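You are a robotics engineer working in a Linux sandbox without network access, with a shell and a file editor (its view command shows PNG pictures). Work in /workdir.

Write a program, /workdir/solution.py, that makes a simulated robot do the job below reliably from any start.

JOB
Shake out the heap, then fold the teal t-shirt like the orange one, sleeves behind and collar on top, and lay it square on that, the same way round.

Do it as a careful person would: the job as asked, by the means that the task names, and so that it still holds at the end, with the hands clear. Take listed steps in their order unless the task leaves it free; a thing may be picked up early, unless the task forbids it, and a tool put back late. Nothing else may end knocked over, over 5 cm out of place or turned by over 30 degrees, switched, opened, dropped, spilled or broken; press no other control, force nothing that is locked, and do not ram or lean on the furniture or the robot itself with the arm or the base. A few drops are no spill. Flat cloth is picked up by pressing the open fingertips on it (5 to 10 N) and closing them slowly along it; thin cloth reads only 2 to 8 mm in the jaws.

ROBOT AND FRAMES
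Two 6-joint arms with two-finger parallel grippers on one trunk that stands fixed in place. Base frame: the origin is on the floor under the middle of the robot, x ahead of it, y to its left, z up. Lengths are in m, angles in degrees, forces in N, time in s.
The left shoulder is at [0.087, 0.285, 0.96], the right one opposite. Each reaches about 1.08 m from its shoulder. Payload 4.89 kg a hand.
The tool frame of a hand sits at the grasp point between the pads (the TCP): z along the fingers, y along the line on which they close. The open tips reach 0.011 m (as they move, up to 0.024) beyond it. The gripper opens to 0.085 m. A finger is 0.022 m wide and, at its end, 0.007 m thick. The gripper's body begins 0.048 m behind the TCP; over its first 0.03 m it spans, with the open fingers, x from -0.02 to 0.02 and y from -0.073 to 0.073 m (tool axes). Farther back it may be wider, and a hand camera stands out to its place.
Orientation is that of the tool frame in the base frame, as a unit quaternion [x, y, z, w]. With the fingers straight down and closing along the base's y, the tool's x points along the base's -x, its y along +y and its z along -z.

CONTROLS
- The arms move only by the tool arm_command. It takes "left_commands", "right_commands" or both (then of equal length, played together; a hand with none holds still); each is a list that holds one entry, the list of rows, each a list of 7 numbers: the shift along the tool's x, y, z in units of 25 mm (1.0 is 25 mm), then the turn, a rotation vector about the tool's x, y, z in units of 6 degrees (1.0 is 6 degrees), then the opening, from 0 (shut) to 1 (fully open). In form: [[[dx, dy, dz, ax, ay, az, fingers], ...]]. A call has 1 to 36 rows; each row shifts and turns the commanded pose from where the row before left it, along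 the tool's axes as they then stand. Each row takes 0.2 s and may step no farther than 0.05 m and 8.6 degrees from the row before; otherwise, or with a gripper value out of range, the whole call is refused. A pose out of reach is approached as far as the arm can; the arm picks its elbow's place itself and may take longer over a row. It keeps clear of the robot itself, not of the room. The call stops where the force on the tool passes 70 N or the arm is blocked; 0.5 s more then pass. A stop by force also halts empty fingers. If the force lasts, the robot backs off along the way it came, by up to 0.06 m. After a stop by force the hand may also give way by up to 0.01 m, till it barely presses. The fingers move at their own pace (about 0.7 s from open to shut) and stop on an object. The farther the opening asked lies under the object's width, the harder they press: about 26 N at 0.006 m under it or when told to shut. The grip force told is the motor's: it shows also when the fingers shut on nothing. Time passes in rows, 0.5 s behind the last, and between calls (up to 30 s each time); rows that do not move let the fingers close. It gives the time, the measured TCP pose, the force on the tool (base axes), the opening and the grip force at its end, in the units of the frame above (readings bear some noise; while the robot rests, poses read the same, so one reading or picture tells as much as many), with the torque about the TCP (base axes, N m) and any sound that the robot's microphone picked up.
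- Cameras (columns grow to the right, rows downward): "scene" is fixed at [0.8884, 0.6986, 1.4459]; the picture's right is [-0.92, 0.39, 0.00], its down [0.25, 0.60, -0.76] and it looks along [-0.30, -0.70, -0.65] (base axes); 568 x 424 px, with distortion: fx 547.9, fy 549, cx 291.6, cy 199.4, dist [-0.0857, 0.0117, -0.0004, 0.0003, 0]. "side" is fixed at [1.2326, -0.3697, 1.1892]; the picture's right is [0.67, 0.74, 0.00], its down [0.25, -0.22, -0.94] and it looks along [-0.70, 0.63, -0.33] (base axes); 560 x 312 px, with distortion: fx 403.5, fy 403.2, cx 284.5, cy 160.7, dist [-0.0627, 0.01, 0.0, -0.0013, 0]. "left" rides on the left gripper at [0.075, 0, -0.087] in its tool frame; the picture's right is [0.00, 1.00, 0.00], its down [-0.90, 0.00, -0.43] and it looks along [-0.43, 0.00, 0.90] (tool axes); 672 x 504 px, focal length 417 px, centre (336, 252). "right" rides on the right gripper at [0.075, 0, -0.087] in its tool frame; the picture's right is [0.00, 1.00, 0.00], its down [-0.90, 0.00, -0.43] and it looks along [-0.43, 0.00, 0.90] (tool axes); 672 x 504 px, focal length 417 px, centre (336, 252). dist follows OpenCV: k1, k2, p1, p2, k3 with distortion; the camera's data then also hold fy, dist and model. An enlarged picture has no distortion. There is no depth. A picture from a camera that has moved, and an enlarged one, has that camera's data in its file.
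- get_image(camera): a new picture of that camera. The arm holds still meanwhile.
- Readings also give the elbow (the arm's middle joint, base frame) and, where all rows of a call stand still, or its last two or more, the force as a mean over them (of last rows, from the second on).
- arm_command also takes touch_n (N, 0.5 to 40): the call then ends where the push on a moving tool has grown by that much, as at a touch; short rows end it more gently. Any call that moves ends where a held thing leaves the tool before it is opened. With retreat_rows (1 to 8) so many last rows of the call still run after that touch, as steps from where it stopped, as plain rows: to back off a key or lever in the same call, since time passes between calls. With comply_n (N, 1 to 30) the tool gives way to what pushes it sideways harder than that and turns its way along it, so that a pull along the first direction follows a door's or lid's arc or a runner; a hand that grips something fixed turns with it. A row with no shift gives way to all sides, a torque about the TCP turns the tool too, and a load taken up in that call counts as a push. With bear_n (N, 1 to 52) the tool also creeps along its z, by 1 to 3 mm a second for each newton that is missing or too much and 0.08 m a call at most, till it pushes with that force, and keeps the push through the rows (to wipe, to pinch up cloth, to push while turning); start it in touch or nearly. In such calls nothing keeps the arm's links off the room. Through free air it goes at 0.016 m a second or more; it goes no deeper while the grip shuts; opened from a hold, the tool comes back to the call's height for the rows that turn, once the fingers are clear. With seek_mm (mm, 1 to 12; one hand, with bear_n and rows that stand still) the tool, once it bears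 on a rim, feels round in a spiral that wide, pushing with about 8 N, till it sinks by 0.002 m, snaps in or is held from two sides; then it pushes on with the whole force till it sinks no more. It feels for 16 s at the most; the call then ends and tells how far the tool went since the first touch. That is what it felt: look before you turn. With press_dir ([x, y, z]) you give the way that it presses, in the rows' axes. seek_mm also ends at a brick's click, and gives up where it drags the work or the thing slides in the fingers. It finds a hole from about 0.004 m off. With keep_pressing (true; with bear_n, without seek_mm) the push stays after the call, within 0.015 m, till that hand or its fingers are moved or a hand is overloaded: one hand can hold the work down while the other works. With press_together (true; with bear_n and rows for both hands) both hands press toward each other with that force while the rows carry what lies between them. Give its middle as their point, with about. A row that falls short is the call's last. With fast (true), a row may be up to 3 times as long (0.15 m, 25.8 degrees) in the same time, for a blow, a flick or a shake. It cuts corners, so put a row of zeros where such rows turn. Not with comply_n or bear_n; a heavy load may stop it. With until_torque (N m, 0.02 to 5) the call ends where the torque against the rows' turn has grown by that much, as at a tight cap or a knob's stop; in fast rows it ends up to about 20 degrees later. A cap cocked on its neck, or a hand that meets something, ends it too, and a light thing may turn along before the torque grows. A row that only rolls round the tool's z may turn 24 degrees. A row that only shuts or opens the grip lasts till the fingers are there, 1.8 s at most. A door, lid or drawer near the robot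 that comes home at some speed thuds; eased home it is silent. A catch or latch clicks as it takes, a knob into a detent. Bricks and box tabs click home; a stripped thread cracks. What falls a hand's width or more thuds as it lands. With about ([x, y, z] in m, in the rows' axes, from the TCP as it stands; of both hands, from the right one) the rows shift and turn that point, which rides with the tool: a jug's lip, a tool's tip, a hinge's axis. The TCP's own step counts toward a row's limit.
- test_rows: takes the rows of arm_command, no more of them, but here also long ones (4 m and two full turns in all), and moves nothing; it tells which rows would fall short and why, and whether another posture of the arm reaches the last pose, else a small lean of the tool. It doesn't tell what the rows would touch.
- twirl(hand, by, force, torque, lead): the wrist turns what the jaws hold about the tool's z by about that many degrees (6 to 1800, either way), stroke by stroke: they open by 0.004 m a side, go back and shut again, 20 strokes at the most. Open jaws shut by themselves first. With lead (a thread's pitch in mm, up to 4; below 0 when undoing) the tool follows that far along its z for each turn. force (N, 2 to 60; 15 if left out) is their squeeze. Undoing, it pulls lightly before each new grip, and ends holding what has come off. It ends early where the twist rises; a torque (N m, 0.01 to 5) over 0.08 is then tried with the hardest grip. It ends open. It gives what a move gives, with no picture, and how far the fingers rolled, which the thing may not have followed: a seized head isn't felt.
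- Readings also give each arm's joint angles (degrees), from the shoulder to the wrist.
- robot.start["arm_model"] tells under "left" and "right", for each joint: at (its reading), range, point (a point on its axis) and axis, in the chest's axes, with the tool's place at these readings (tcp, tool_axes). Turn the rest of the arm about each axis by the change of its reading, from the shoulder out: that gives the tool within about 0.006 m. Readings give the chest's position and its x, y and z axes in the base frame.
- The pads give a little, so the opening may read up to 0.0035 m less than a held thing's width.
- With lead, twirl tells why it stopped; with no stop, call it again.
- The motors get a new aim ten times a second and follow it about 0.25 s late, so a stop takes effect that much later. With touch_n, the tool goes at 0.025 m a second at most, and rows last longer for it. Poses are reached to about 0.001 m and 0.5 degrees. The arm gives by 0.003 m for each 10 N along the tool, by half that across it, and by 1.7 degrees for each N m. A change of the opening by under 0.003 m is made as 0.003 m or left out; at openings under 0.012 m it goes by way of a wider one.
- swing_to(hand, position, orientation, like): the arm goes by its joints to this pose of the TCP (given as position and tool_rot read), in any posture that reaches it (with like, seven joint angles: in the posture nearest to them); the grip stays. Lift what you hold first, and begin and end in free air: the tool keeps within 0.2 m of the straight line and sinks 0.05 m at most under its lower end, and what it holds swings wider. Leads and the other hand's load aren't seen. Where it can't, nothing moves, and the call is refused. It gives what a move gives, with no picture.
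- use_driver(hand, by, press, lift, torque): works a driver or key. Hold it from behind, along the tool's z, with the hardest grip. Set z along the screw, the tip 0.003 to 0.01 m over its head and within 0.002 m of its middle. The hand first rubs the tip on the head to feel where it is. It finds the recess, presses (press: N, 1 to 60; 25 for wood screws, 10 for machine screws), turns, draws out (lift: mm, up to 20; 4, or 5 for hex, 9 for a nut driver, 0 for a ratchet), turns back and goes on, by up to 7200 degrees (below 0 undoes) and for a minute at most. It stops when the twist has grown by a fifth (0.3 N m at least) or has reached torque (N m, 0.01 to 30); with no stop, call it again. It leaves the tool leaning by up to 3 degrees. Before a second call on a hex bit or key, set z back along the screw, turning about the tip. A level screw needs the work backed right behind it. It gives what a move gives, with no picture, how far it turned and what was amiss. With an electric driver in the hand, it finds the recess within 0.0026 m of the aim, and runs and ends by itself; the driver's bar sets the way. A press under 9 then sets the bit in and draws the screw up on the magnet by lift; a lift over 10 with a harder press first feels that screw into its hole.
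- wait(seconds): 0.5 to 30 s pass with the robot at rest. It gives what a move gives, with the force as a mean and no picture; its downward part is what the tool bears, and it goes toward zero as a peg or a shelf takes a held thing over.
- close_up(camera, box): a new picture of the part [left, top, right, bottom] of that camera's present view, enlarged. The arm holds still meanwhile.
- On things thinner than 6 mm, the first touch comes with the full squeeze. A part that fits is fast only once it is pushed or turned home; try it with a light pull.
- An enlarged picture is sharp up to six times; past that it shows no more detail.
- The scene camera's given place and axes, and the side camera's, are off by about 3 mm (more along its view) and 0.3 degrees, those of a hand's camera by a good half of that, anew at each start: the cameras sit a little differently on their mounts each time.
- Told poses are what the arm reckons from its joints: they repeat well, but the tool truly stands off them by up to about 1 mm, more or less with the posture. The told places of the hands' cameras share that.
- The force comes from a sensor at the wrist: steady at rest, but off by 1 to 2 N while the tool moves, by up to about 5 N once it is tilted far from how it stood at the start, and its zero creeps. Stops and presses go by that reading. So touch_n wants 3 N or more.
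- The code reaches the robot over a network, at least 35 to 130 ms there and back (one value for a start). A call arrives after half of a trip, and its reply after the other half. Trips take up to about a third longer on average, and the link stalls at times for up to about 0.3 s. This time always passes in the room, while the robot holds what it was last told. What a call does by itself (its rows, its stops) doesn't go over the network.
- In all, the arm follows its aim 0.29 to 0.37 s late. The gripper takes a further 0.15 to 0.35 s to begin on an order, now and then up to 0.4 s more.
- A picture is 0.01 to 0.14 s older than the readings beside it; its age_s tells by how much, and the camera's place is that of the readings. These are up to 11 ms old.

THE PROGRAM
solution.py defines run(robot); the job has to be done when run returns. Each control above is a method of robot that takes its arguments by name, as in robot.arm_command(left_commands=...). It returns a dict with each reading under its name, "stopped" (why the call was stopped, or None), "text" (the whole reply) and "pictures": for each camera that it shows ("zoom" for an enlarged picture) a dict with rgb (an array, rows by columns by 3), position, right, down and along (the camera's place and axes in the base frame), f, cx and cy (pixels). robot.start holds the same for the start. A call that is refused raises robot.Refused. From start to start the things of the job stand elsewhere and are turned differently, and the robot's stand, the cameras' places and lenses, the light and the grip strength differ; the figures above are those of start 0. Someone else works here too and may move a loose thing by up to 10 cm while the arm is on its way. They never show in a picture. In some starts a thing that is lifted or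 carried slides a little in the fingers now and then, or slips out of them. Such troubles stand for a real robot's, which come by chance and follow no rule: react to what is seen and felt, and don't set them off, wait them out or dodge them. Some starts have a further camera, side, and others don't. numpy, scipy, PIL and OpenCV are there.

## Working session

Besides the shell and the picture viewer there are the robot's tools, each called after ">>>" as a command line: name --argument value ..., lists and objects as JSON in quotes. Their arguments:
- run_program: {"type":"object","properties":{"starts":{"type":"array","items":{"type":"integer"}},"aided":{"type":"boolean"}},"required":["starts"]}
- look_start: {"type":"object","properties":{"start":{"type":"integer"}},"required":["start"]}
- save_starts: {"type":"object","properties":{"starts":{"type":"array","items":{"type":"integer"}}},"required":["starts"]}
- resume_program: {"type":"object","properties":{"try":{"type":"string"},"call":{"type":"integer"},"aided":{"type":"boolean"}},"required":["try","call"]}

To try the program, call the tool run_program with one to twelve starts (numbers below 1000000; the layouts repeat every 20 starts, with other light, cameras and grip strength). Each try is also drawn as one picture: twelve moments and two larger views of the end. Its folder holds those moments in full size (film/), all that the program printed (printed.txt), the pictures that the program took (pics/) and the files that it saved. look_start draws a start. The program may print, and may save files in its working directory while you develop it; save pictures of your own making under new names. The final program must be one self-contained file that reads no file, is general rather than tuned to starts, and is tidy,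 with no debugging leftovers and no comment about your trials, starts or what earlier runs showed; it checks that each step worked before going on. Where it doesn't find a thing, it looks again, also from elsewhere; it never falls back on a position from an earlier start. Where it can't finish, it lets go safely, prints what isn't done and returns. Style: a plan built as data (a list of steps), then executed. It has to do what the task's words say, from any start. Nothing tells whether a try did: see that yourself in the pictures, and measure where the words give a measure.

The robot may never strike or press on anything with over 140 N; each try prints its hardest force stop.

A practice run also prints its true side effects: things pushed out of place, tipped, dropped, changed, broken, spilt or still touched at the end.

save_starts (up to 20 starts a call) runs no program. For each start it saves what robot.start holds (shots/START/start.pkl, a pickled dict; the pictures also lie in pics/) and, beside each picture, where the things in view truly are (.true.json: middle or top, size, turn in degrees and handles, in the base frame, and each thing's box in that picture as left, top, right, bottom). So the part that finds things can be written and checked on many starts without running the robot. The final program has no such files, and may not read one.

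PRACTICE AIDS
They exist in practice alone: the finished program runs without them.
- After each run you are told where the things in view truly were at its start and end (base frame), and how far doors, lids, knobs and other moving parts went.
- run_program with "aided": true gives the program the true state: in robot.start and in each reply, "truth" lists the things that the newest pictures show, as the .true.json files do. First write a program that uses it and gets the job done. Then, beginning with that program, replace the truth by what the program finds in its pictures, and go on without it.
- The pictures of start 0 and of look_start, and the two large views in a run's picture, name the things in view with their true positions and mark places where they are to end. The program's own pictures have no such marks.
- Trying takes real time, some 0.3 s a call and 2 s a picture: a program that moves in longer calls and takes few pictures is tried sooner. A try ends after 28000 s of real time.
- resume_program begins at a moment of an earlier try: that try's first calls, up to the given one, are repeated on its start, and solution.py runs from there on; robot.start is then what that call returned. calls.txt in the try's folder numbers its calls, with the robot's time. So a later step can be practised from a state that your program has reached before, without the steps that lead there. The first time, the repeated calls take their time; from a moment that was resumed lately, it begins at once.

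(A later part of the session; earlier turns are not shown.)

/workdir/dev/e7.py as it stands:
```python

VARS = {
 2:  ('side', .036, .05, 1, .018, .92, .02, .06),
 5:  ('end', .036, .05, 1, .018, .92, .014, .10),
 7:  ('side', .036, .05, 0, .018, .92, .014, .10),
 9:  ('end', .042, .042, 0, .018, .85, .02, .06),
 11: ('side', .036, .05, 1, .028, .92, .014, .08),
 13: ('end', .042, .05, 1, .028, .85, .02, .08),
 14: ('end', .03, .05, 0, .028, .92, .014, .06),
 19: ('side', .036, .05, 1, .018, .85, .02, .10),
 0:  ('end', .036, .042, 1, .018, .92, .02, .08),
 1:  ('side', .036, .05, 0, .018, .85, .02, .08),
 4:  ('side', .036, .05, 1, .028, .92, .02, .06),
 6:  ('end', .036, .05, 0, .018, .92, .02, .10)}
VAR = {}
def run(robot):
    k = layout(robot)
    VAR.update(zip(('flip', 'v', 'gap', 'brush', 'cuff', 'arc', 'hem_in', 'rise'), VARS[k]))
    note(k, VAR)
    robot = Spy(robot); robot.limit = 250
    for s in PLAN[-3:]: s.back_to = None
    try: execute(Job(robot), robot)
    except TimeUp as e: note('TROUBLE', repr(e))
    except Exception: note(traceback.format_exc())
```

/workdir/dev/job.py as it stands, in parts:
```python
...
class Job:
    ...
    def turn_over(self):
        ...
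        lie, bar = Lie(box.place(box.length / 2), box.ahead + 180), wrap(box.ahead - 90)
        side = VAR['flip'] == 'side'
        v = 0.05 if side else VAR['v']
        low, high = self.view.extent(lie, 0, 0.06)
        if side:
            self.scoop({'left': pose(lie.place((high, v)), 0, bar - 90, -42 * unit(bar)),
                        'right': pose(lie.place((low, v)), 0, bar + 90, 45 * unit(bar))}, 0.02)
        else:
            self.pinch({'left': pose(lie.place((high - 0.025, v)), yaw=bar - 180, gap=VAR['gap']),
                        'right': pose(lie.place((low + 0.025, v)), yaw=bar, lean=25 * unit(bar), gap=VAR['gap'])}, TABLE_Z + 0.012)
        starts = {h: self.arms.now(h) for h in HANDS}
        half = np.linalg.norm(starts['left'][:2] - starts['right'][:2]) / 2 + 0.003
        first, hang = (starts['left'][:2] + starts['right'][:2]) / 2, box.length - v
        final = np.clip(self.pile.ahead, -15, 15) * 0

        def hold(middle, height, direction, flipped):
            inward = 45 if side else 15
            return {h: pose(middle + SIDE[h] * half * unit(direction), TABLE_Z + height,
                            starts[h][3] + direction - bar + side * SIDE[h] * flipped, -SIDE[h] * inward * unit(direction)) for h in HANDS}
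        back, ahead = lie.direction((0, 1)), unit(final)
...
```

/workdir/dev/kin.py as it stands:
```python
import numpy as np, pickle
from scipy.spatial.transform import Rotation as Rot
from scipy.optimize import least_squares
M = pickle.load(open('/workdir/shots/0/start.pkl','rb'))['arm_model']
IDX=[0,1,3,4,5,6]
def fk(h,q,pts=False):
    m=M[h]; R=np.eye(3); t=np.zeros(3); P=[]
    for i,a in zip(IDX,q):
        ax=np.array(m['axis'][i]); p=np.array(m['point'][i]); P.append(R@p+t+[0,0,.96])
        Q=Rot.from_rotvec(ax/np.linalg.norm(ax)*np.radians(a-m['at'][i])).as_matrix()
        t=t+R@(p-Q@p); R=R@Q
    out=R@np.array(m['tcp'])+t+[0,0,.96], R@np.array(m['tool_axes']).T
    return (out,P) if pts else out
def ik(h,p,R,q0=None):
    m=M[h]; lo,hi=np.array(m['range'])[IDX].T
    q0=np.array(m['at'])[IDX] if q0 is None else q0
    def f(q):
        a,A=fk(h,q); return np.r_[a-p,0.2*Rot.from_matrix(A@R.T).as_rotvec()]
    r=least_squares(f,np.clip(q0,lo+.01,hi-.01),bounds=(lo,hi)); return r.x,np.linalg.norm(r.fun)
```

```bash
cd /workdir; cat dev/stub.py; cat dev/mk.sh; cat dev/brief.py; cat dev/looks.py; cat mine/o1.py
```

```text
"""kinematic stub: checks row limits, reach and joint ranges"""
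import numpy as np, pickle, sys
sys.path.insert(0,'/workdir/dev')
from scipy.spatial.transform import Rotation as Rot
import kin
class Stub:
    class Refused(Exception): pass
    def __init__(s, pics, start=0):
        s.start=pickle.load(open(f'/workdir/shots/{start}/start.pkl','rb')); s.r=dict(s.start); s.pics=pics; s.t=0
        s.q={h:np.array(s.start[h+'_joint angles'])[kin.IDX] for h in('left','right')}
    def arm_command(s,**kw):
        fast=kw.get('fast'); segs={}
        n=max(len(kw.get(h+'_commands',[[]])[0]) for h in('left','right'))
        for i in range(n):
          for h in('left','right'):
            p=np.array(s.r[h+'_position']); R=Rot.from_quat(s.r[h+'_tool_rot']).as_matrix()
            if h+'_commands' in kw:
                rows=kw[h+'_commands'][0]; assert len(rows)==n<=36; row=np.array(rows[i]); assert np.isfinite(row).all()
                assert np.linalg.norm(row[:3])*.025<=(.15 if fast else .05)+1e-6 and np.linalg.norm(row[3:6])*6<=(25.8 if fast else 8.6),row
                p=p+R@row[:3]*.025; R=R@Rot.from_rotvec(row[3:6]*6,degrees=True).as_matrix()
                q,e=kin.ik(h,p,R,s.q[h])
                if e>2e-3: print('   !! reach',h,i,p.round(3),round(e,4),q.round())
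                if np.abs(q-s.q[h]).max()>40: print('   !! jump',h,i,p.round(3),(q-s.q[h]).round())
                s.q[h]=q; s.r[h+'_position']=p.tolist(); s.r[h+'_tool_rot']=Rot.from_matrix(R).as_quat().tolist(); s.r[h+'_opening']=max(row[6]*.085,.003)
                cam=p+R@[.075,0,-.087]
                if cam[2]<.775 and cam[0]>.56: print('   !! camera low',h,cam.round(3))
            P=kin.fk(h,s.q[h],True)[1]
            L=[(P[2],P[3],.045),(P[3],P[4],.05),(P[4],P[5]+(P[5]-p)/np.linalg.norm(P[5]-p)*.1,.048),(p-R[:,2]*.085,p-R[:,2]*.28,.045),(p+R@[0,-.03,-.05],p+R@[0,.03,-.05],.025),(p+R@[.075,0,-.087],p+R@[.06,0,-.1],.028),(p,p-R[:,2]*.05,.015)]
            segs[h]=[(np.linspace(a,b,8),r) for a,b,r in L]
          d=min((np.linalg.norm(a[:,None]-b[None],axis=2).min()-ra-rb,i1,i2) for i1,(a,ra) in enumerate(segs['left']) for i2,(b,rb) in enumerate(segs['right']))
          if d[0]<.03: print('   !! arms near',i,round(d[0],3),d[1:],np.round(s.r['left_position'],2),np.round(s.r['right_position'],2))
        s.t+=n*.2+.6; s.r.update(clock=s.t,stopped=None,text=''); return dict(s.r)
    def get_image(s,camera): return {'pictures':{camera:s.pics(camera,s)}}
#!/bin/bash
cd /workdir; cat "$@" > solution.py; python3 -m py_compile solution.py && echo built
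import sys,re
for s in sys.argv[2:]:
    out=[]; t=''
    for l in open(f'runs/{sys.argv[1]}_start{s}/log.txt'):
        m=re.match(r'(\d+) ([\d.]+)/(\d+) (\S+)',l)
        if m:
            t=f'#{m[1]}@{float(m[2]):.0f}'; last=m[3]
            if 'pinch' in m[4] or 'scoop' in m[4]:
                o=re.findall(r' o([\d.]+)',l)
                if min(map(float,o))<15: out.append('p'+'/'.join(x if float(x)<15 else '-' for x in o))
        elif l.startswith('TROUBLE'): out.append(f'\n   !{t} '+l[8:75].strip())
        elif l.startswith('    length'): out.append('L'+l.split()[1])
        elif l.startswith('    span'): out.append('s%d'%(1000*float(l.split()[2])))
        elif l.split()[0] in('flat','folds'): out.append(l.strip().split(' Lie')[0])
        elif l.startswith('    fit'):
            w=l.split(); f='f%s(a%s%s)'%(w[-5],w[-3][1:],'U' if int(w[-1])>250 else '')
            if not out or out[-1]!=f: out.append(f)
        elif l.split()[0] in('box','result'): out.append('\n   '+t+' '+l.strip().split(' Box')[0])
    print('==',s,' '.join(out),t,last)
"""python3 dev/looks.py run starts... : one row per start of the overhead looks (skip first n with -n)"""
import sys,glob,cv2,numpy as np
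a=sys.argv[1:]; skip=1; out='mine/m.png'; sc=0.7
while a[0].startswith('-'):
    if a[0]=='-n': skip=int(a[1])
    if a[0]=='-o': out=a[1]
    if a[0]=='-s': sc=float(a[1])
    a=a[2:]
rows=[]
for s in a[1:]:
    fs=[f for f in sorted(glob.glob(f'runs/{a[0]}_start{s}/c*look_left.png'))][skip:]
    ims=[]
    for f in fs:
        im=cv2.resize(cv2.imread(f)[20:350,150:520],None,fx=sc,fy=sc,interpolation=cv2.INTER_AREA)
        cv2.putText(im,s+' '+f.split('/')[-1][1:18],(2,11),0,0.4,(0,255,255),1); ims.append(im)
    if ims: rows.append(np.hstack(ims))
W=max(r.shape[1] for r in rows); packed=[]
for r in rows:
    if packed and packed[-1].shape[1]+r.shape[1]<=W: packed[-1]=np.hstack([packed[-1],r])
    else: packed.append(r)
cv2.imwrite(out,np.vstack([np.pad(r,((0,0),(0,W-r.shape[1]),(0,0))) for r in packed]))
import sys,glob; sys.path.insert(0,'dev'); import geo,cv2,numpy as np
ims=[]
x0,x1,y0,y1=map(float,sys.argv[2].split(',')); res=float(sys.argv[3])
for f in sys.argv[4:]:
    r,s,c=f.split(':')[:3]; z=float(f.split(':')[3]) if f.count(':')>2 else .748
    g=glob.glob(f'runs/{r}_start{s}/c{int(c):03d}*left.png')[0]; p=geo.load(g)
    im=geo.ortho(p,z,x0,x1,y0,y1,res)[...,::-1].astype(np.float32); im=np.clip(im*170/np.percentile(im[...,1],60),0,255).astype(np.uint8)
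    for x in np.arange(0,1.5,.05):
        rr=int(round((x1-x)/res)); cv2.line(im,(0,rr),(8,rr),(0,0,255),1); cv2.putText(im,'%.2f'%x,(9,rr+3),0,0.33,(255,0,0),1)
    for y in np.arange(-.5,1,.05):
        cc=int(round((y1-y)/res)); cv2.line(im,(cc,0),(cc,8),(0,0,255),1); cv2.putText(im,'%d'%round(y*100),(cc-6,18),0,0.33,(255,0,0),1)
    cv2.putText(im,f,(40,im.shape[0]-5),0,.45,(0,255,255),1); ims.append(im)
n=int(sys.argv[1])
while len(ims)%n: ims.append(ims[0]*0)
cv2.imwrite('mine/m.png',np.vstack([np.hstack(ims[i:i+n]) for i in range(0,len(ims),n)]))
```

```bash
cd /workdir; python3 mine/t7.py 5 -q 2>&1 | grep -A60 -m1 'turn_over' | cut -c1-170 | tail -62
```

```text
68 127.6/6 turn_over.pinch | L 777,353,774 o3.0 F0,0,0 | R 627,348,776 o3.0 F0,0,0 
   !! reach left 0 [0.778 0.348 0.807] 0.0249 [  -4.   45.   77.  116.   92. -175.]
   !! reach left 1 [0.78  0.343 0.84 ] 0.0234 [  -3.   45.   69.  105.   92. -175.]
   !! reach left 2 [0.781 0.337 0.873] 0.022 [  -3.   47.   61.   93.   92. -175.]
   !! reach left 3 [0.781 0.319 0.904] 0.0177 [  -2.   46.   58.   89.   91. -175.]
   !! reach left 4 [0.782 0.3   0.934] 0.0134 [  -1.   45.   55.   85.   91. -175.]
   !! reach left 5 [0.783 0.281 0.965] 0.009 [   1.   45.   50.   80.   90. -175.]
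     q [   7.   50.   36.   71.   88. -171.] [ 40.  42.  56. 110.  99.  37.]
69 130.0/6 turn_over.carry | L 786,184,1007 o3.0 F0,0,0 | R 630,178,1007 o3.0 F0,0,0 
70 execute.turn_over PIC scene 
     q [  5.  15.  94. 110.  75. -85.] [ 22.  27.  79. 111.  76. -67.]
71 133.8/6 turn_over.carry | L 626,178,1012 o3.0 F0,0,0 | R 626,22,1012 o3.0 F0,0,0 
72 execute.turn_over PIC scene 
     q [  3.  54.  65. 120.  75. -87.] [ 17.  65.  44. 114.  76. -72.]
73 136.8/6 turn_over.carry | L 838,178,787 o3.0 F0,0,0 | R 838,22,787 o3.0 F0,0,0 
74 execute.turn_over PIC scene 
     q [  3.  59.  47. 107.  75. -87.] [ 16.  73.  21. 100.  75. -73.]
75 138.8/7 turn_over.let_go | L 893,178,837 o35.0 F0,0,0 | R 893,22,837 o35.0 F0,0,0 
     q [-26.  22.  36.  59.  90. -26.] [ 10.   7. 104. 111.  90.  10.]
76 140.6/7 see_pile.look | L 655,560,1315 o85.0 F0,0,0 | R 550,-200,1000 o85.0 F0,0,0 
77 see_pile.look PIC left 
     q [12. 31. 22. 53. 90. 12.] [ 10.   7. 104. 111.  90.  10.]
78 142.0/7 see_folded.look | L 655,160,1315 o85.0 F0,0,0 | R 550,-200,1000 o85.0 F0,0,0 
79 see_folded.look PIC left 
    box [0.751, 0.101, 0.0, 0.244, 0.212, 0.997]
     q [-11.  49.  89. 124.  36. -18.] [ 10.   7. 104. 111.  90.  10.]
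80 144.4/7 scoop.come_down | L 751,215,781 o60.0 F0,0,0 | R 550,-200,1000 o85.0 F0,0,0 
     q [ -7.  51.  89. 131.  36. -12.] [ 10.   7. 104. 111.  90.  10.]
81 147.8/7 lay_on_pile.scoop | L 751,173,766 o3.0 F0,0,0 | R 550,-200,1000 o85.0 F0,0,0 
82 execute.lay_on_pile PIC scene 
     q [-20.  51.  64.  81.  44. -44.] [ 10.   7. 104. 111.  90.  10.]
83 150.6/7 lay_on_pile.carry | L 796,364,864 o3.0 F0,0,0 | R 550,-200,1000 o85.0 F0,0,0 
84 execute.lay_on_pile PIC scene 
     q [-45.  59.  55.  73.  49. -52.] [ 10.   7. 104. 111.  90.  10.]
85 154.2/7 lay_on_pile.carry | L 749,699,821 o3.0 F0,0,0 | R 550,-200,1000 o85.0 F0,0,0 
     q [-47.  58.  46.  62.  50. -54.] [ 10.   7. 104. 111.  90.  10.]
86 156.2/7 lay_on_pile.let_go | L 744,731,892 o35.0 F0,0,0 | R 550,-200,1000 o85.0 F0,0,0 
     q [-26.  22.  36.  59.  90. -26.] [ 10.   7. 104. 111.  90.  10.]
87 157.6/7 square_up.look | L 655,560,1315 o85.0 F0,0,0 | R 550,-200,1000 o85.0 F0,0,0 
88 square_up.look PIC left 
    result [0.002, -0.026, -9.0, 0.224, 0.198, 0.995] Box(middle=array([0.76084231, 0.62348658]), ahead=np.float64(9.062986765935504), length=np.float64(0.227289525801425
   !! jump left 0 [0.616 0.581 1.219] [ -6. -19.  42.  33.  -6.  -6.]
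     q [-51.  -8. 128. 144.  64. -45.] [ 10.   7. 104. 111.  90.  10.]
89 158.8/7 execute.square_up | L 538,623,1026 o85.0 F0,0,0 | R 550,-200,1000 o85.0 F0,0,0 
90 execute.square_up PIC left 
```

```bash
cd /workdir; sed -i "s/yaw=bar - 180, gap=VAR\['gap'\]/yaw=bar, lean=-10 * unit(bar), gap=VAR['gap']/" dev/job.py; dev/mk.sh dev/core.py dev/job.py dev/hooks.py dev/e7.py; for k in 5 2; do python3 mine/t7.py $k -q 2>&1 | grep -B3 -A16 -m1 'turn_over' | cut -c1-170; done; for k in 0 1 4 6 7 9 11 13 14 19; do echo == $k;  python3 mine/t7.py $k 2>&1 | grep -E '!!|TROUBLE|Error|result' | cut -c1-220 | head -8; done
```

```text
built
     q [ -5.  49.  73. 112.  91.  -3.] [ 50.  75.  31. 123. 108.  45.]
67 123.8/6 pinch.come_down | L 780,353,775 o50.0 F0,0,0 | R 624,348,776 o50.0 F0,0,0 
     q [ -5.  50.  72. 111.  91.  -3.] [ 50.  75.  30. 123. 108.  45.]
68 126.8/6 turn_over.pinch | L 784,353,775 o3.0 F0,0,0 | R 627,348,776 o3.0 F0,0,0 
     q [ 7. 51. 33. 69. 88.  9.] [ 40.  42.  56. 110.  99.  37.]
69 129.2/6 turn_over.carry | L 793,184,1007 o3.0 F0,0,0 | R 630,178,1007 o3.0 F0,0,0 
70 execute.turn_over PIC scene 
     q [  4.  15.  94. 110.  75.  94.] [ 22.  26.  79. 111.  76. -67.]
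71 133.0/6 turn_over.carry | L 626,181,1012 o3.0 F0,0,0 | R 626,19,1012 o3.0 F0,0,0 
72 execute.turn_over PIC scene 
     q [  3.  54.  65. 120.  75.  93.] [ 17.  65.  45. 114.  76. -73.]
73 136.0/6 turn_over.carry | L 838,181,787 o3.0 F0,0,0 | R 838,19,787 o3.0 F0,0,0 
74 execute.turn_over PIC scene 
     q [  3.  59.  47. 107.  75.  93.] [ 16.  72.  22. 100.  75. -73.]
75 138.0/6 turn_over.let_go | L 893,181,837 o35.0 F0,0,0 | R 893,19,837 o35.0 F0,0,0 
     q [-26.  22.  36.  59.  90. -26.] [ 10.   7. 104. 111.  90.  10.]
76 139.8/6 see_pile.look | L 655,560,1315 o85.0 F0,0,0 | R 550,-200,1000 o85.0 F0,0,0 
77 see_pile.look PIC left 
     q [12. 31. 22. 53. 90. 12.] [ 10.   7. 104. 111.  90.  10.]
78 141.2/7 see_folded.look | L 655,160,1315 o85.0 F0,0,0 | R 550,-200,1000 o85.0 F0,0,0 
     q [ -4.  74.  22.  62.  90. -92.] [ 55.  70.  52. 153. 124. -47.]
67 124.2/6 scoop.come_down | L 814,341,779 o60.0 F0,0,0 | R 591,332,780 o60.0 F0,0,0 
     q [ -4.  77.  20.  54.  91. -91.] [ 53.  74.  46. 152. 123. -49.]
68 127.4/6 turn_over.scoop | L 783,339,767 o3.0 F0,0,0 | R 623,334,767 o3.0 F0,0,0 
     q [ 5. 60. 18. 55. 80.  5.] [ 45.  39.  79. 154. 119.  34.]
69 131.0/6 turn_over.carry | L 791,181,993 o3.0 F0,0,0 | R 626,175,993 o3.0 F0,0,0 
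70 execute.turn_over PIC scene 
     q [ -7.  15. 104. 112.  45.  80.] [ 13.  24.  96. 133.  46. -72.]
71 135.6/6 turn_over.carry | L 626,183,998 o3.0 F0,0,0 | R 626,17,998 o3.0 F0,0,0 
72 execute.turn_over PIC scene 
     q [ -5.  55.  73. 124.  45. 173.] [ 10.  63.  62. 135.  46.  14.]
73 139.2/7 turn_over.carry | L 824,183,775 o3.0 F0,0,0 | R 824,17,775 o3.0 F0,0,0 
74 execute.turn_over PIC scene 
     q [ -7.  49.  73. 114.  45. 170.] [  8.  55.  64. 127.  46.  11.]
75 141.2/7 turn_over.let_go | L 824,211,851 o35.0 F0,0,0 | R 824,-11,851 o35.0 F0,0,0 
     q [-26.  22.  36.  59.  90. -26.] [ 10.   7. 104. 111.  90.  10.]
76 144.0/7 see_pile.look | L 655,560,1315 o85.0 F0,0,0 | R 550,-200,1000 o85.0 F0,0,0 
77 see_pile.look PIC left 
     q [12. 31. 22. 53. 90. 12.] [ 10.   7. 104. 111.  90.  10.]
78 145.4/7 see_folded.look | L 655,160,1315 o85.0 F0,0,0 | R 550,-200,1000 o85.0 F0,0,0 
== 0
   !! jump left 5 [0.655 0.16  1.315] [  1.  18. -40. -29.  -1.  16.]
   !! jump left 5 [0.655 0.16  1.315] [  1.  18. -41. -29.  -1.  16.]
    result [-0.026, 0.055, 12.0, 0.226, 0.199, 0.989] Box(middle=array([0.78185605, 0.5391078 ]), ahead=np.float64(-12.246014429840304), length=np.float64(0.23016328929986296), width=np.float64(0.20599216298148537))
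   !! jump left 0 [0.623 0.553 1.219] [ -3. -19.  42.  34.  -6.  -3.]
== 1
   !! jump left 5 [0.655 0.16  1.315] [  1.  18. -40. -29.  -1.  16.]
   !! jump left 5 [0.655 0.16  1.315] [  1.  18. -41. -29.  -1.  16.]
    result [-0.01, 0.056, 6.5, 0.224, 0.198, 0.994] Box(middle=array([0.7706989 , 0.54115308]), ahead=np.float64(-6.406919801872972), length=np.float64(0.22878144395461308), width=np.float64(0.20509146943915924))
   !! jump left 0 [0.619 0.554 1.219] [ -3. -19.  43.  34.  -6.  -3.]
== 4
   !! jump left 5 [0.655 0.16  1.315] [  1.  18. -40. -29.  -1.  16.]
   !! jump left 5 [0.655 0.16  1.315] [  1.  18. -41. -29.  -1.  16.]
    result [-0.028, 0.014, 19.5, 0.226, 0.198, 0.99] Box(middle=array([0.78928386, 0.57497954]), ahead=np.float64(-19.7414526580181), length=np.float64(0.2278411758849987), width=np.float64(0.20408252684089667))
   !! jump left 0 [0.626 0.565 1.219] [ -4. -18.  41.  34.  -6.  -4.]
== 6
   !! jump left 5 [0.655 0.16  1.315] [  1.  18. -40. -29.  -1.  16.]
   !! jump left 5 [0.655 0.16  1.315] [  1.  18. -41. -29.  -1.  16.]
    result [-0.01, 0.025, -16.5, 0.226, 0.198, 0.99] Box(middle=array([0.78471222, 0.57640241]), ahead=np.float64(16.351157468948145), length=np.float64(0.2262879028929271), width=np.float64(0.20205506864665035))
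   !! jump left 0 [0.624 0.565 1.219] [ -4. -18.  41.  34.  -6.  -4.]
== 7
   !! jump left 5 [0.655 0.16  1.315] [  1.  18. -40. -29.  -1.  16.]
   !! jump left 5 [0.655 0.16  1.315] [  1.  18. -41. -29.  -1.  16.]
    result [0.002, -0.033, 27.5, 0.226, 0.198, 0.998] Box(middle=array([0.78124266, 0.62873073]), ahead=np.float64(-27.593274136133438), length=np.float64(0.2275255836649388), width=np.float64(0.20628636429854563))
   !! jump left 0 [0.623 0.583 1.219] [ -6. -18.  41.  33.  -6.  -6.]
== 9
   !! jump left 5 [0.655 0.16  1.315] [  1.  18. -40. -29.  -1.  16.]
   !! jump left 5 [0.655 0.16  1.315] [  1.  18. -41. -29.  -1.  16.]
    result [-0.007, -0.065, 11.0, 0.226, 0.198, 0.993] Box(middle=array([0.78549622, 0.66048656]), ahead=np.float64(-11.038419869447594), length=np.float64(0.22895306153566486), width=np.float64(0.2078542184610973))
   !! jump left 0 [0.624 0.593 1.219] [ -7. -17.  40.  33.  -6.  -6.]
== 11
   !! jump left 5 [0.655 0.16  1.315] [  1.  18. -40. -29.  -1.  16.]
   !! jump left 5 [0.655 0.16  1.315] [  1.  18. -41. -29.  -1.  16.]
    result [-0.011, -0.033, 13.5, 0.224, 0.198, 0.997] Box(middle=array([0.78539444, 0.62775309]), ahead=np.float64(-13.432321251316615), length=np.float64(0.23192872073127369), width=np.float64(0.2070284901421131))
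   !! jump left 0 [0.624 0.583 1.219] [ -6. -17.  41.  33.  -6.  -5.]
== 13
   !! jump left 5 [0.655 0.16  1.315] [  1.  18. -40. -29.  -1.  16.]
   !! jump left 5 [0.655 0.16  1.315] [  1.  18. -41. -29.  -1.  16.]
    result [0.015, 0.005, -6.0, 0.224, 0.198, 0.998] Box(middle=array([0.75303408, 0.59181296]), ahead=np.float64(5.980794701654954), length=np.float64(0.2263632194909433), width=np.float64(0.20333684163483806))
   !! jump left 0 [0.613 0.571 1.219] [ -5. -19.  43.  33.  -6.  -5.]
== 14
   !! jump left 5 [0.655 0.16  1.315] [  1.  18. -40. -29.  -1.  16.]
   !! jump left 5 [0.655 0.16  1.315] [  1.  18. -41. -29.  -1.  16.]
    result [-0.015, -0.006, -12.0, 0.226, 0.198, 0.992] Box(middle=array([0.78154837, 0.60736281]), ahead=np.float64(12.157194097680147), length=np.float64(0.2307257598595326), width=np.float64(0.20577457664437954))
   !! jump left 0 [0.623 0.576 1.219] [ -5. -18.  41.  33.  -6.  -5.]
== 19
   !! jump left 5 [0.655 0.16  1.315] [  1.  18. -40. -29.  -1.  16.]
   !! jump left 5 [0.655 0.16  1.315] [  1.  18. -41. -29.  -1.  16.]
    result [0.003, 0.073, -28.0, 0.226, 0.198, 0.993] Box(middle=array([0.79949074, 0.53220835]), ahead=np.float64(27.79171664970249), length=np.float64(0.226544545229168), width=np.float64(0.20461526626533608))
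   !! jump left 0 [0.629 0.551 1.219] [ -3. -18.  41.  34.  -6.  -2.]
```

```bash
cd /workdir; sed -i "s/side \* SIDE\[h\] \* flipped/side * SIDE[h] * min(flipped, 172)/" dev/job.py; grep -n "flipped" dev/job.py; dev/mk.sh dev/core.py dev/job.py dev/hooks.py dev/e7.py; python3 mine/t7.py 2 2>&1 | grep -E '!!|TROUBLE|Error|result' | cut -c1-120
```

```text
395:        def hold(middle, height, direction, flipped):
398:                            starts[h][3] + direction - bar + side * SIDE[h] * min(flipped, 172), -SIDE[h] * inward * unit(direction)) for h in HANDS}
built
   !! jump left 5 [0.655 0.16  1.315] [  1.  18. -40. -29.  -1.  16.]
   !! jump left 5 [0.655 0.16  1.315] [  1.  18. -41. -29.  -1.  16.]
    result [0.0, -0.036, -11.0, 0.226, 0.199, 0.995] Box(middle=array([0.76063145, 0.63281899]), ahead=np.float64(11.227
   !! jump left 0 [0.616 0.584 1.219] [ -7. -18.  42.  33.  -6.  -6.]
```

>>> run_program --starts '[0,1,2,4,5,6,7,9,11,13,14,19]' --aided true

```text
start 0: the program ran to its end; ended at 251 s after 143 calls; force stops 0; side effects: te tee is still touched; picture: runs/011_start0/film.png
truly, at the start (base frame, m): teal t-shirt middle [0.781, 0.22, 0.775], its own corners (two of the hem, then the upper outer ends) [[0.862, 0.215, 0.742], [0.786, 0.197, 0.741], [0.764, 0.318, 0.741], [0.842, 0.147, 0.744]], the middle of its top edge [0.69, 0.273, 0.741], 17% lying open; green lead plug middle [0.633, -0.169, 0.746], turned -1.0 degrees; white lead plug middle [0.669, -0.219, 0.746], turned -1.0 degrees; red lead plug middle [0.705, -0.239, 0.746], turned -1.0 degrees; folded orange t-shirt middle [0.784, 0.542, 0.775], turned -102.0 degrees; blue lead plug middle [0.777, -0.269, 0.746], turned -1.0 degrees; black lead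 plug middle [0.741, -0.329, 0.746], turned -1.0 degrees; folded grey t-shirt middle [0.788, 0.545, 0.754], turned -103.0 degrees; laundry tray middle [0.788, 0.542, 0.746], turned -102.0 degrees
truly, at the end (base frame, m): teal t-shirt middle [0.816, 0.151, 0.753], its own corners (two of the hem, then the upper outer ends) [[0.692, 0.036, 0.757], [0.879, -0.092, 0.755], [0.68, 0.068, 0.741], [0.902, 0.336, 0.765]], the middle of its top edge [0.735, 0.32, 0.744], 53% lying open; folded orange t-shirt middle [0.784, 0.542, 0.775], turned -102.0 degrees; folded grey t-shirt middle [0.788, 0.545, 0.754], turned -103.0 degrees; laundry tray middle [0.788, 0.542, 0.746], turned -102.0 degrees; blue lead plug middle [0.777, -0.269, 0.746], turned -1.0 degrees; red lead plug middle [0.705, -0.239, 0.746], turned -1.0 degrees; white lead plug middle [0.669, -0.219, 0.746], turned -1.0 degrees; green lead plug middle [0.633, -0.169, 0.746], turned -1.0 degrees; black lead plug middle [0.741, -0.329, 0.746], turned -1.0 degrees; wiring chart middle [1.016, -0.5, 0.873], turned -90.0 degrees

start 1: the program ran to its end; ended at 251 s after 111 calls; force stops 0; side effects: te tee is still touched; picture: runs/011_start1/film.png
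truly, at the start (base frame, m): teal t-shirt middle [0.781, 0.22, 0.775], its own corners (two of the hem, then the upper outer ends) [[0.862, 0.215, 0.742], [0.786, 0.197, 0.741], [0.764, 0.318, 0.741], [0.842, 0.147, 0.744]], the middle of its top edge [0.69, 0.273, 0.741], 17% lying open; green lead plug middle [0.633, -0.169, 0.746], turned -1.0 degrees; white lead plug middle [0.669, -0.219, 0.746], turned -1.0 degrees; red lead plug middle [0.705, -0.239, 0.746], turned -1.0 degrees; folded orange t-shirt middle [0.777, 0.54, 0.775], turned -96.0 degrees; folded grey t-shirt middle [0.781, 0.544, 0.754], turned -97.0 degrees; laundry tray middle [0.781, 0.541, 0.746], turned -96.0 degrees; blue lead plug middle [0.777, -0.269, 0.746], turned -1.0 degrees
truly, at the end (base frame, m): teal t-shirt middle [0.713, 0.222, 0.753], its own corners (two of the hem, then the upper outer ends) [[0.732, 0.337, 0.747], [0.689, 0.301, 0.762], [0.769, 0.277, 0.747], [0.682, 0.253, 0.751]], the middle of its top edge [0.726, 0.345, 0.742], 25% lying open; folded orange t-shirt middle [0.777, 0.54, 0.775], turned -96.0 degrees; folded grey t-shirt middle [0.781, 0.544, 0.754], turned -97.0 degrees; laundry tray middle [0.781, 0.541, 0.746], turned -96.0 degrees

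start 2: the program ran to its end; ended at 180 s after 80 calls; force stops 0; side effects: none; picture: runs/011_start2/film.png
truly, at the start (base frame, m): teal t-shirt middle [0.799, 0.24, 0.775], its own corners (two of the hem, then the upper outer ends) [[0.718, 0.245, 0.742], [0.794, 0.263, 0.741], [0.816, 0.142, 0.741], [0.738, 0.313, 0.744]], the middle of its top edge [0.89, 0.187, 0.741], 17% lying open; green lead plug middle [0.633, -0.169, 0.746], turned -1.0 degrees; white lead plug middle [0.669, -0.219, 0.746], turned -1.0 degrees; red lead plug middle [0.705, -0.239, 0.746], turned -1.0 degrees; blue lead plug middle [0.777, -0.269, 0.746], turned -1.0 degrees; folded orange t-shirt middle [0.767, 0.633, 0.775], turned -78.0 degrees; black lead plug middle [0.741, -0.329, 0.746], turned -1.0 degrees; folded grey t-shirt middle [0.77, 0.637, 0.754], turned -80.0 degrees; laundry tray middle [0.771, 0.634, 0.746], turned -79.0 degrees
truly, at the end (base frame, m): teal t-shirt middle [0.725, 0.169, 0.755], its own corners (two of the hem, then the upper outer ends) [[0.769, 0.11, 0.784], [0.813, 0.09, 0.785], [0.757, 0.245, 0.752], [0.631, 0.222, 0.774]], the middle of its top edge [0.705, 0.343, 0.751], 30% lying open; green lead plug middle [0.633, -0.169, 0.746], turned -1.0 degrees; white lead plug middle [0.669, -0.219, 0.746], turned -1.0 degrees; red lead plug middle [0.705, -0.239, 0.746], turned -1.0 degrees; black lead plug middle [0.741, -0.329, 0.746], turned -1.0 degrees; blue lead plug middle [0.777, -0.269, 0.746], turned -1.0 degrees

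start 4: the program ran to its end; ended at 182 s after 70 calls; force stops 0; side effects: te tee is still touched; picture: runs/011_start4/film.png
truly, at the start (base frame, m): teal t-shirt middle [0.781, 0.22, 0.775], its own corners (two of the hem, then the upper outer ends) [[0.862, 0.215, 0.742], [0.786, 0.197, 0.741], [0.764, 0.318, 0.741], [0.842, 0.147, 0.744]], the middle of its top edge [0.69, 0.273, 0.741], 17% lying open; green lead plug middle [0.633, -0.169, 0.746], turned -1.0 degrees; white lead plug middle [0.669, -0.219, 0.746], turned -1.0 degrees; red lead plug middle [0.705, -0.239, 0.746], turned -1.0 degrees; folded orange t-shirt middle [0.794, 0.573, 0.775], turned -110.0 degrees; folded grey t-shirt middle [0.798, 0.576, 0.754], turned -111.0 degrees; laundry tray middle [0.798, 0.573, 0.746], turned -110.0 degrees; blue lead plug middle [0.777, -0.269, 0.746], turned -1.0 degrees
truly, at the end (base frame, m): teal t-shirt middle [0.714, 0.225, 0.753], its own corners (two of the hem, then the upper outer ends) [[0.74, 0.326, 0.746], [0.695, 0.341, 0.752], [0.773, 0.253, 0.752], [0.675, 0.249, 0.757]], the middle of its top edge [0.729, 0.347, 0.742], 25% lying open; folded orange t-shirt middle [0.794, 0.573, 0.775], turned -110.0 degrees; folded grey t-shirt middle [0.798, 0.576, 0.754], turned -111.0 degrees; laundry tray middle [0.798, 0.573, 0.746], turned -110.0 degrees

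start 5: the program ran to its end; ended at 251 s after 100 calls; force stops 0; side effects: te tee is still touched; picture: runs/011_start5/film.png
truly, at the start (base frame, m): teal t-shirt middle [0.799, 0.24, 0.775], its own corners (two of the hem, then the upper outer ends) [[0.718, 0.245, 0.742], [0.794, 0.263, 0.741], [0.816, 0.142, 0.741], [0.738, 0.313, 0.744]], the middle of its top edge [0.89, 0.187, 0.741], 17% lying open; green lead plug middle [0.633, -0.169, 0.746], turned -1.0 degrees; white lead plug middle [0.669, -0.219, 0.746], turned -1.0 degrees; red lead plug middle [0.705, -0.239, 0.746], turned -1.0 degrees; blue lead plug middle [0.777, -0.269, 0.746], turned -1.0 degrees; black lead plug middle [0.741, -0.329, 0.746], turned -1.0 degrees; folded orange t-shirt middle [0.766, 0.626, 0.775], turned -81.0 degrees; folded grey t-shirt middle [0.769, 0.63, 0.754], turned -83.0 degrees; laundry tray middle [0.77, 0.627, 0.746], turned -82.0 degrees
truly, at the end (base frame, m): teal t-shirt middle [0.82, 0.145, 0.751], its own corners (two of the hem, then the upper outer ends) [[0.869, -0.096, 0.782], [0.759, 0.049, 0.744], [0.896, 0.396, 0.744], [0.586, 0.051, 0.745]], the middle of its top edge [0.71, 0.306, 0.742], 64% lying open; blue lead plug middle [0.777, -0.269, 0.746], turned -1.0 degrees; red lead plug middle [0.705, -0.239, 0.746], turned -1.0 degrees; white lead plug middle [0.669, -0.219, 0.746], turned -1.0 degrees; green lead plug middle [0.633, -0.169, 0.746], turned -1.0 degrees; black lead plug middle [0.741, -0.329, 0.746], turned -1.0 degrees; wiring chart middle [1.016, -0.5, 0.873], turned -90.0 degrees

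start 6: the program ran to its end; ended at 196 s after 79 calls; force stops 0; side effects: none; picture: runs/011_start6/film.png
truly, at the start (base frame, m): teal t-shirt middle [0.781, 0.22, 0.775], its own corners (two of the hem, then the upper outer ends) [[0.862, 0.215, 0.742], [0.786, 0.197, 0.741], [0.764, 0.318, 0.741], [0.842, 0.147, 0.744]], the middle of its top edge [0.69, 0.273, 0.741], 17% lying open; green lead plug middle [0.633, -0.169, 0.746], turned -1.0 degrees; white lead plug middle [0.669, -0.219, 0.746], turned -1.0 degrees; red lead plug middle [0.705, -0.239, 0.746], turned -1.0 degrees; blue lead plug middle [0.777, -0.269, 0.746], turned -1.0 degrees; black lead plug middle [0.741, -0.329, 0.746], turned -1.0 degrees; folded orange t-shirt middle [0.79, 0.581, 0.775], turned -73.0 degrees; folded grey t-shirt middle [0.792, 0.586, 0.754], turned -75.0 degrees
truly, at the end (base frame, m): teal t-shirt middle [0.789, 0.098, 0.759], its own corners (two of the hem, then the upper outer ends) [[0.894, 0.153, 0.784], [0.88, 0.074, 0.777], [0.784, 0.142, 0.777], [0.799, 0.082, 0.746]], the middle of its top edge [0.864, 0.108, 0.77], 22% lying open; green lead plug middle [0.633, -0.169, 0.746], turned -1.0 degrees; white lead plug middle [0.669, -0.219, 0.746], turned -1.0 degrees; red lead plug middle [0.705, -0.239, 0.746], turned -1.0 degrees; black lead plug middle [0.741, -0.329, 0.746], turned -1.0 degrees; blue lead plug middle [0.777, -0.269, 0.746], turned -1.0 degrees

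start 7: the program ran to its end; ended at 219 s after 90 calls; force stops 0; side effects: te tee is still touched; picture: runs/011_start7/film.png
truly, at the start (base frame, m): teal t-shirt middle [0.799, 0.24, 0.775], its own corners (two of the hem, then the upper outer ends) [[0.718, 0.245, 0.742], [0.794, 0.263, 0.741], [0.816, 0.142, 0.741], [0.738, 0.313, 0.744]], the middle of its top edge [0.89, 0.188, 0.741], 17% lying open; green lead plug middle [0.633, -0.169, 0.746], turned -1.0 degrees; white lead plug middle [0.669, -0.219, 0.746], turned -1.0 degrees; red lead plug middle [0.705, -0.239, 0.746], turned -1.0 degrees; blue lead plug middle [0.777, -0.269, 0.746], turned -1.0 degrees; black lead plug middle [0.741, -0.329, 0.746], turned -1.0 degrees; folded orange t-shirt middle [0.788, 0.628, 0.775], turned -116.0 degrees; folded grey t-shirt middle [0.792, 0.63, 0.754], turned -118.0 degrees; laundry tray middle [0.792, 0.627, 0.746], turned -117.0 degrees
truly, at the end (base frame, m): teal t-shirt middle [0.709, 0.228, 0.753], its own corners (two of the hem, then the upper outer ends) [[0.74, 0.337, 0.746], [0.68, 0.337, 0.756], [0.755, 0.268, 0.745], [0.673, 0.242, 0.751]], the middle of its top edge [0.718, 0.342, 0.743], 26% lying open; folded orange t-shirt middle [0.788, 0.628, 0.775], turned -116.0 degrees; folded grey t-shirt middle [0.792, 0.63, 0.754], turned -118.0 degrees; laundry tray middle [0.792, 0.627, 0.746], turned -117.0 degrees

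start 9: the program ran to its end; ended at 189 s after 79 calls; force stops 0; side effects: none; picture: runs/011_start9/film.png
truly, at the start (base frame, m): teal t-shirt middle [0.799, 0.24, 0.775], its own corners (two of the hem, then the upper outer ends) [[0.718, 0.245, 0.742], [0.794, 0.263, 0.741], [0.816, 0.142, 0.741], [0.738, 0.313, 0.744]], the middle of its top edge [0.89, 0.187, 0.741], 17% lying open; green lead plug middle [0.633, -0.169, 0.746], turned -1.0 degrees; white lead plug middle [0.669, -0.219, 0.746], turned -1.0 degrees; folded orange t-shirt middle [0.79, 0.661, 0.775], turned -99.0 degrees; red lead plug middle [0.705, -0.239, 0.746], turned -1.0 degrees; folded grey t-shirt middle [0.794, 0.664, 0.754], turned -101.0 degrees; laundry tray middle [0.795, 0.661, 0.746], turned -100.0 degrees; blue lead plug middle [0.777, -0.269, 0.746], turned -1.0 degrees; black lead plug middle [0.741, -0.329, 0.746], turned -1.0 degrees
truly, at the end (base frame, m): teal t-shirt middle [0.731, 0.074, 0.758], its own corners (two of the hem, then the upper outer ends) [[0.845, 0.156, 0.79], [0.823, 0.076, 0.778], [0.749, 0.127, 0.784], [0.693, 0.131, 0.767]], the middle of its top edge [0.706, -0.019, 0.754], 30% lying open; green lead plug middle [0.633, -0.169, 0.746], turned -1.0 degrees; white lead plug middle [0.669, -0.219, 0.746], turned -1.0 degrees; red lead plug middle [0.705, -0.239, 0.746], turned -1.0 degrees; black lead plug middle [0.741, -0.329, 0.746], turned -1.0 degrees; blue lead plug middle [0.777, -0.269, 0.746], turned -1.0 degrees

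start 11: the program ran to its end; ended at 174 s after 70 calls; force stops 0; side effects: te tee is still touched; picture: runs/011_start11/film.png
truly, at the start (base frame, m): teal t-shirt middle [0.799, 0.24, 0.775], its own corners (two of the hem, then the upper outer ends) [[0.718, 0.245, 0.742], [0.794, 0.263, 0.741], [0.816, 0.142, 0.741], [0.738, 0.313, 0.744]], the middle of its top edge [0.89, 0.187, 0.741], 17% lying open; green lead plug middle [0.633, -0.169, 0.746], turned -1.0 degrees; white lead plug middle [0.669, -0.219, 0.746], turned -1.0 degrees; red lead plug middle [0.705, -0.239, 0.746], turned -1.0 degrees; folded orange t-shirt middle [0.786, 0.628, 0.775], turned -103.0 degrees; folded grey t-shirt middle [0.79, 0.631, 0.754], turned -105.0 degrees; laundry tray middle [0.79, 0.628, 0.746], turned -104.0 degrees; blue lead plug middle [0.777, -0.269, 0.746], turned -1.0 degrees; black lead plug middle [0.741, -0.329, 0.746], turned -1.0 degrees
truly, at the end (base frame, m): teal t-shirt middle [0.717, 0.235, 0.753], its own corners (two of the hem, then the upper outer ends) [[0.735, 0.342, 0.744], [0.698, 0.347, 0.761], [0.755, 0.262, 0.751], [0.67, 0.264, 0.75]], the middle of its top edge [0.732, 0.355, 0.742], 26% lying open; folded orange t-shirt middle [0.786, 0.628, 0.775], turned -103.0 degrees; folded grey t-shirt middle [0.79, 0.631, 0.754], turned -105.0 degrees; laundry tray middle [0.79, 0.628, 0.746], turned -104.0 degrees

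start 13: the program ran to its end; ended at 251 s after 109 calls; force stops 0; side effects: te tee is still touched; picture: runs/011_start13/film.png
truly, at the start (base frame, m): teal t-shirt middle [0.799, 0.24, 0.775], its own corners (two of the hem, then the upper outer ends) [[0.718, 0.245, 0.742], [0.794, 0.263, 0.741], [0.816, 0.142, 0.741], [0.738, 0.313, 0.744]], the middle of its top edge [0.89, 0.187, 0.741], 17% lying open; green lead plug middle [0.633, -0.169, 0.746], turned -1.0 degrees; white lead plug middle [0.669, -0.219, 0.746], turned -1.0 degrees; red lead plug middle [0.705, -0.239, 0.746], turned -1.0 degrees; blue lead plug middle [0.777, -0.269, 0.746], turned -1.0 degrees; black lead plug middle [0.741, -0.329, 0.746], turned -1.0 degrees; folded orange t-shirt middle [0.758, 0.591, 0.775], turned -83.0 degrees; folded grey t-shirt middle [0.761, 0.595, 0.754], turned -85.0 degrees; laundry tray middle [0.762, 0.593, 0.746], turned -84.0 degrees
truly, at the end (base frame, m): teal t-shirt middle [0.741, 0.178, 1.31], its own corners (two of the hem, then the upper outer ends) [[0.662, 0.123, 1.042], [0.823, 0.209, 1.178], [0.811, 0.196, 1.455], [0.722, 0.226, 1.169]], the middle of its top edge [0.806, 0.187, 1.434], 9% lying open; green lead plug middle [0.633, -0.169, 0.746], turned -1.0 degrees

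start 14: the program ran to its end; ended at 220 s after 92 calls; force stops 0; side effects: none; picture: runs/011_start14/film.png
truly, at the start (base frame, m): teal t-shirt middle [0.799, 0.24, 0.775], its own corners (two of the hem, then the upper outer ends) [[0.718, 0.245, 0.742], [0.794, 0.263, 0.741], [0.816, 0.142, 0.741], [0.738, 0.313, 0.744]], the middle of its top edge [0.89, 0.187, 0.741], 17% lying open; green lead plug middle [0.633, -0.169, 0.746], turned -1.0 degrees; white lead plug middle [0.669, -0.219, 0.746], turned -1.0 degrees; red lead plug middle [0.705, -0.239, 0.746], turned -1.0 degrees; folded orange t-shirt middle [0.786, 0.61, 0.775], turned -78.0 degrees; folded grey t-shirt middle [0.788, 0.614, 0.754], turned -79.0 degrees; laundry tray middle [0.789, 0.612, 0.746], turned -79.0 degrees; blue lead plug middle [0.777, -0.269, 0.746], turned -1.0 degrees; black lead plug middle [0.741, -0.329, 0.746], turned -1.0 degrees
truly, at the end (base frame, m): teal t-shirt middle [0.743, 0.135, 0.76], its own corners (two of the hem, then the upper outer ends) [[0.857, 0.133, 0.748], [0.889, 0.064, 0.764], [0.754, 0.169, 0.787], [0.736, 0.112, 0.772]], the middle of its top edge [0.771, 0.206, 0.786], 29% lying open; green lead plug middle [0.647, -0.169, 0.746], turned -1.0 degrees; white lead plug middle [0.669, -0.219, 0.746], turned -1.0 degrees; red lead plug middle [0.705, -0.239, 0.746], turned -1.0 degrees; black lead plug middle [0.741, -0.329, 0.746], turned -1.0 degrees; blue lead plug middle [0.777, -0.269, 0.746], turned -1.0 degrees

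start 19: the program ran to its end; ended at 252 s after 114 calls; force stops 0; side effects: none; picture: runs/011_start19/film.png
truly, at the start (base frame, m): teal t-shirt middle [0.799, 0.24, 0.775], its own corners (two of the hem, then the upper outer ends) [[0.718, 0.245, 0.742], [0.794, 0.263, 0.741], [0.816, 0.142, 0.741], [0.738, 0.313, 0.744]], the middle of its top edge [0.89, 0.187, 0.741], 17% lying open; green lead plug middle [0.633, -0.169, 0.746], turned -1.0 degrees; folded orange t-shirt middle [0.803, 0.536, 0.775], turned -62.0 degrees; white lead plug middle [0.669, -0.219, 0.746], turned -1.0 degrees; folded grey t-shirt middle [0.804, 0.541, 0.754], turned -63.0 degrees; laundry tray middle [0.806, 0.538, 0.746], turned -63.0 degrees; red lead plug middle [0.705, -0.239, 0.746], turned -1.0 degrees; blue lead plug middle [0.777, -0.269, 0.746], turned -1.0 degrees; black lead plug middle [0.741, -0.329, 0.746], turned -1.0 degrees
truly, at the end (base frame, m): teal t-shirt middle [1.082, 0.126, 0.762], its own corners (two of the hem, then the upper outer ends) [[1.099, 0.14, 0.774], [0.959, -0.009, 0.749], [1.061, 0.113, 0.743], [1.133, 0.248, 0.741]], the middle of its top edge [1.061, 0.259, 0.748], 23% lying open; blue lead plug middle [0.777, -0.269, 0.746], turned -1.0 degrees; green lead plug middle [0.633, -0.169, 0.746], turned -1.0 degrees; red lead plug middle [0.705, -0.239, 0.746], turned -1.0 degrees; white lead plug middle [0.669, -0.219, 0.746], turned -1.0 degrees; black lead plug middle [0.741, -0.329, 0.746], turned -1.0 degrees
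```

```bash
cd /workdir; python3 dev/brief.py 011 0 1 2 4 5 6 7 9 11 13 14 19
```

```text
== 0 fnone(a.03) L0.2 L0.495 fnone(a.067) 
   !#24@40 Trouble('no sleeve lies free') fnone(a.067) L0.439 L0.425 L0.408 L0.425 fnone(a.068) 
   !#61@100 Trouble('no sleeve lies free') fnone(a.068) L0.417 L0.413 L0.417 L0.404 fnone(a.074) 
   !#98@162 Trouble('no sleeve lies free') fnone(a.074) L0.448 fnone(a.082) 
   !#111@186 Trouble('no sleeve lies free') f10.5(a.082) p3.6/- L0.468 fnone(a.08) 
   !#128@223 Trouble('no sleeve lies free') f1.5(a.08) p3.6/- L0.503 
   !#143@251 TimeUp() #143@251 3258
== 1 fnone(a.029) L0.211 L0.403 L0.358 L0.37 fnone(a.054) 
   !#40@67 Trouble('no sleeve lies free') f4.6(a.054) p2.5/- L0.504 f0.2(a.106U) p-/2.8 p3.1/2.8 s388 f-0.1(a.153U) flat 6.3 [0.427 0.028 0.04 ] p3.9/8.4 s375 f0.5(a.157) flat 0.3 [0.476 0.003 0.003] p3.6/3.9 s400 f3.6(a.152U) flat 1.7 [0.454 0.01  0.018] f3.6(a.152U) flat 1.7 [0.454 0.01  0.018] p3.6/3.1 s440 f3.4(a.129) flat 0.1 [0.475 0.005 0.005] folds [0.107 0.099 0.087] p6.4/3.6 
   #102@223 box [0.706, 0.119, 88.432, 0.47, 0.199, 0.899] p4.5/8.4 
   #108@243 box [0.711, 0.23, 90.932, 0.236, 0.206, 0.923] p0.0/3.6 
   !#111@251 TimeUp() #111@251 3038Traceback (most recent call last):
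  File "/workdir/dev/brief.py", line 14, in <module>
    elif l.split()[0] in('flat','folds'): out.append(l.strip().split(' Lie')[0])
         ~~~~~~~~~^^^
IndexError: list index out of range
```

```bash
cd /workdir; python3 dev/looks.py -s 0.5 011 2 4 11 6 9 7
```

```text
(no output)
```

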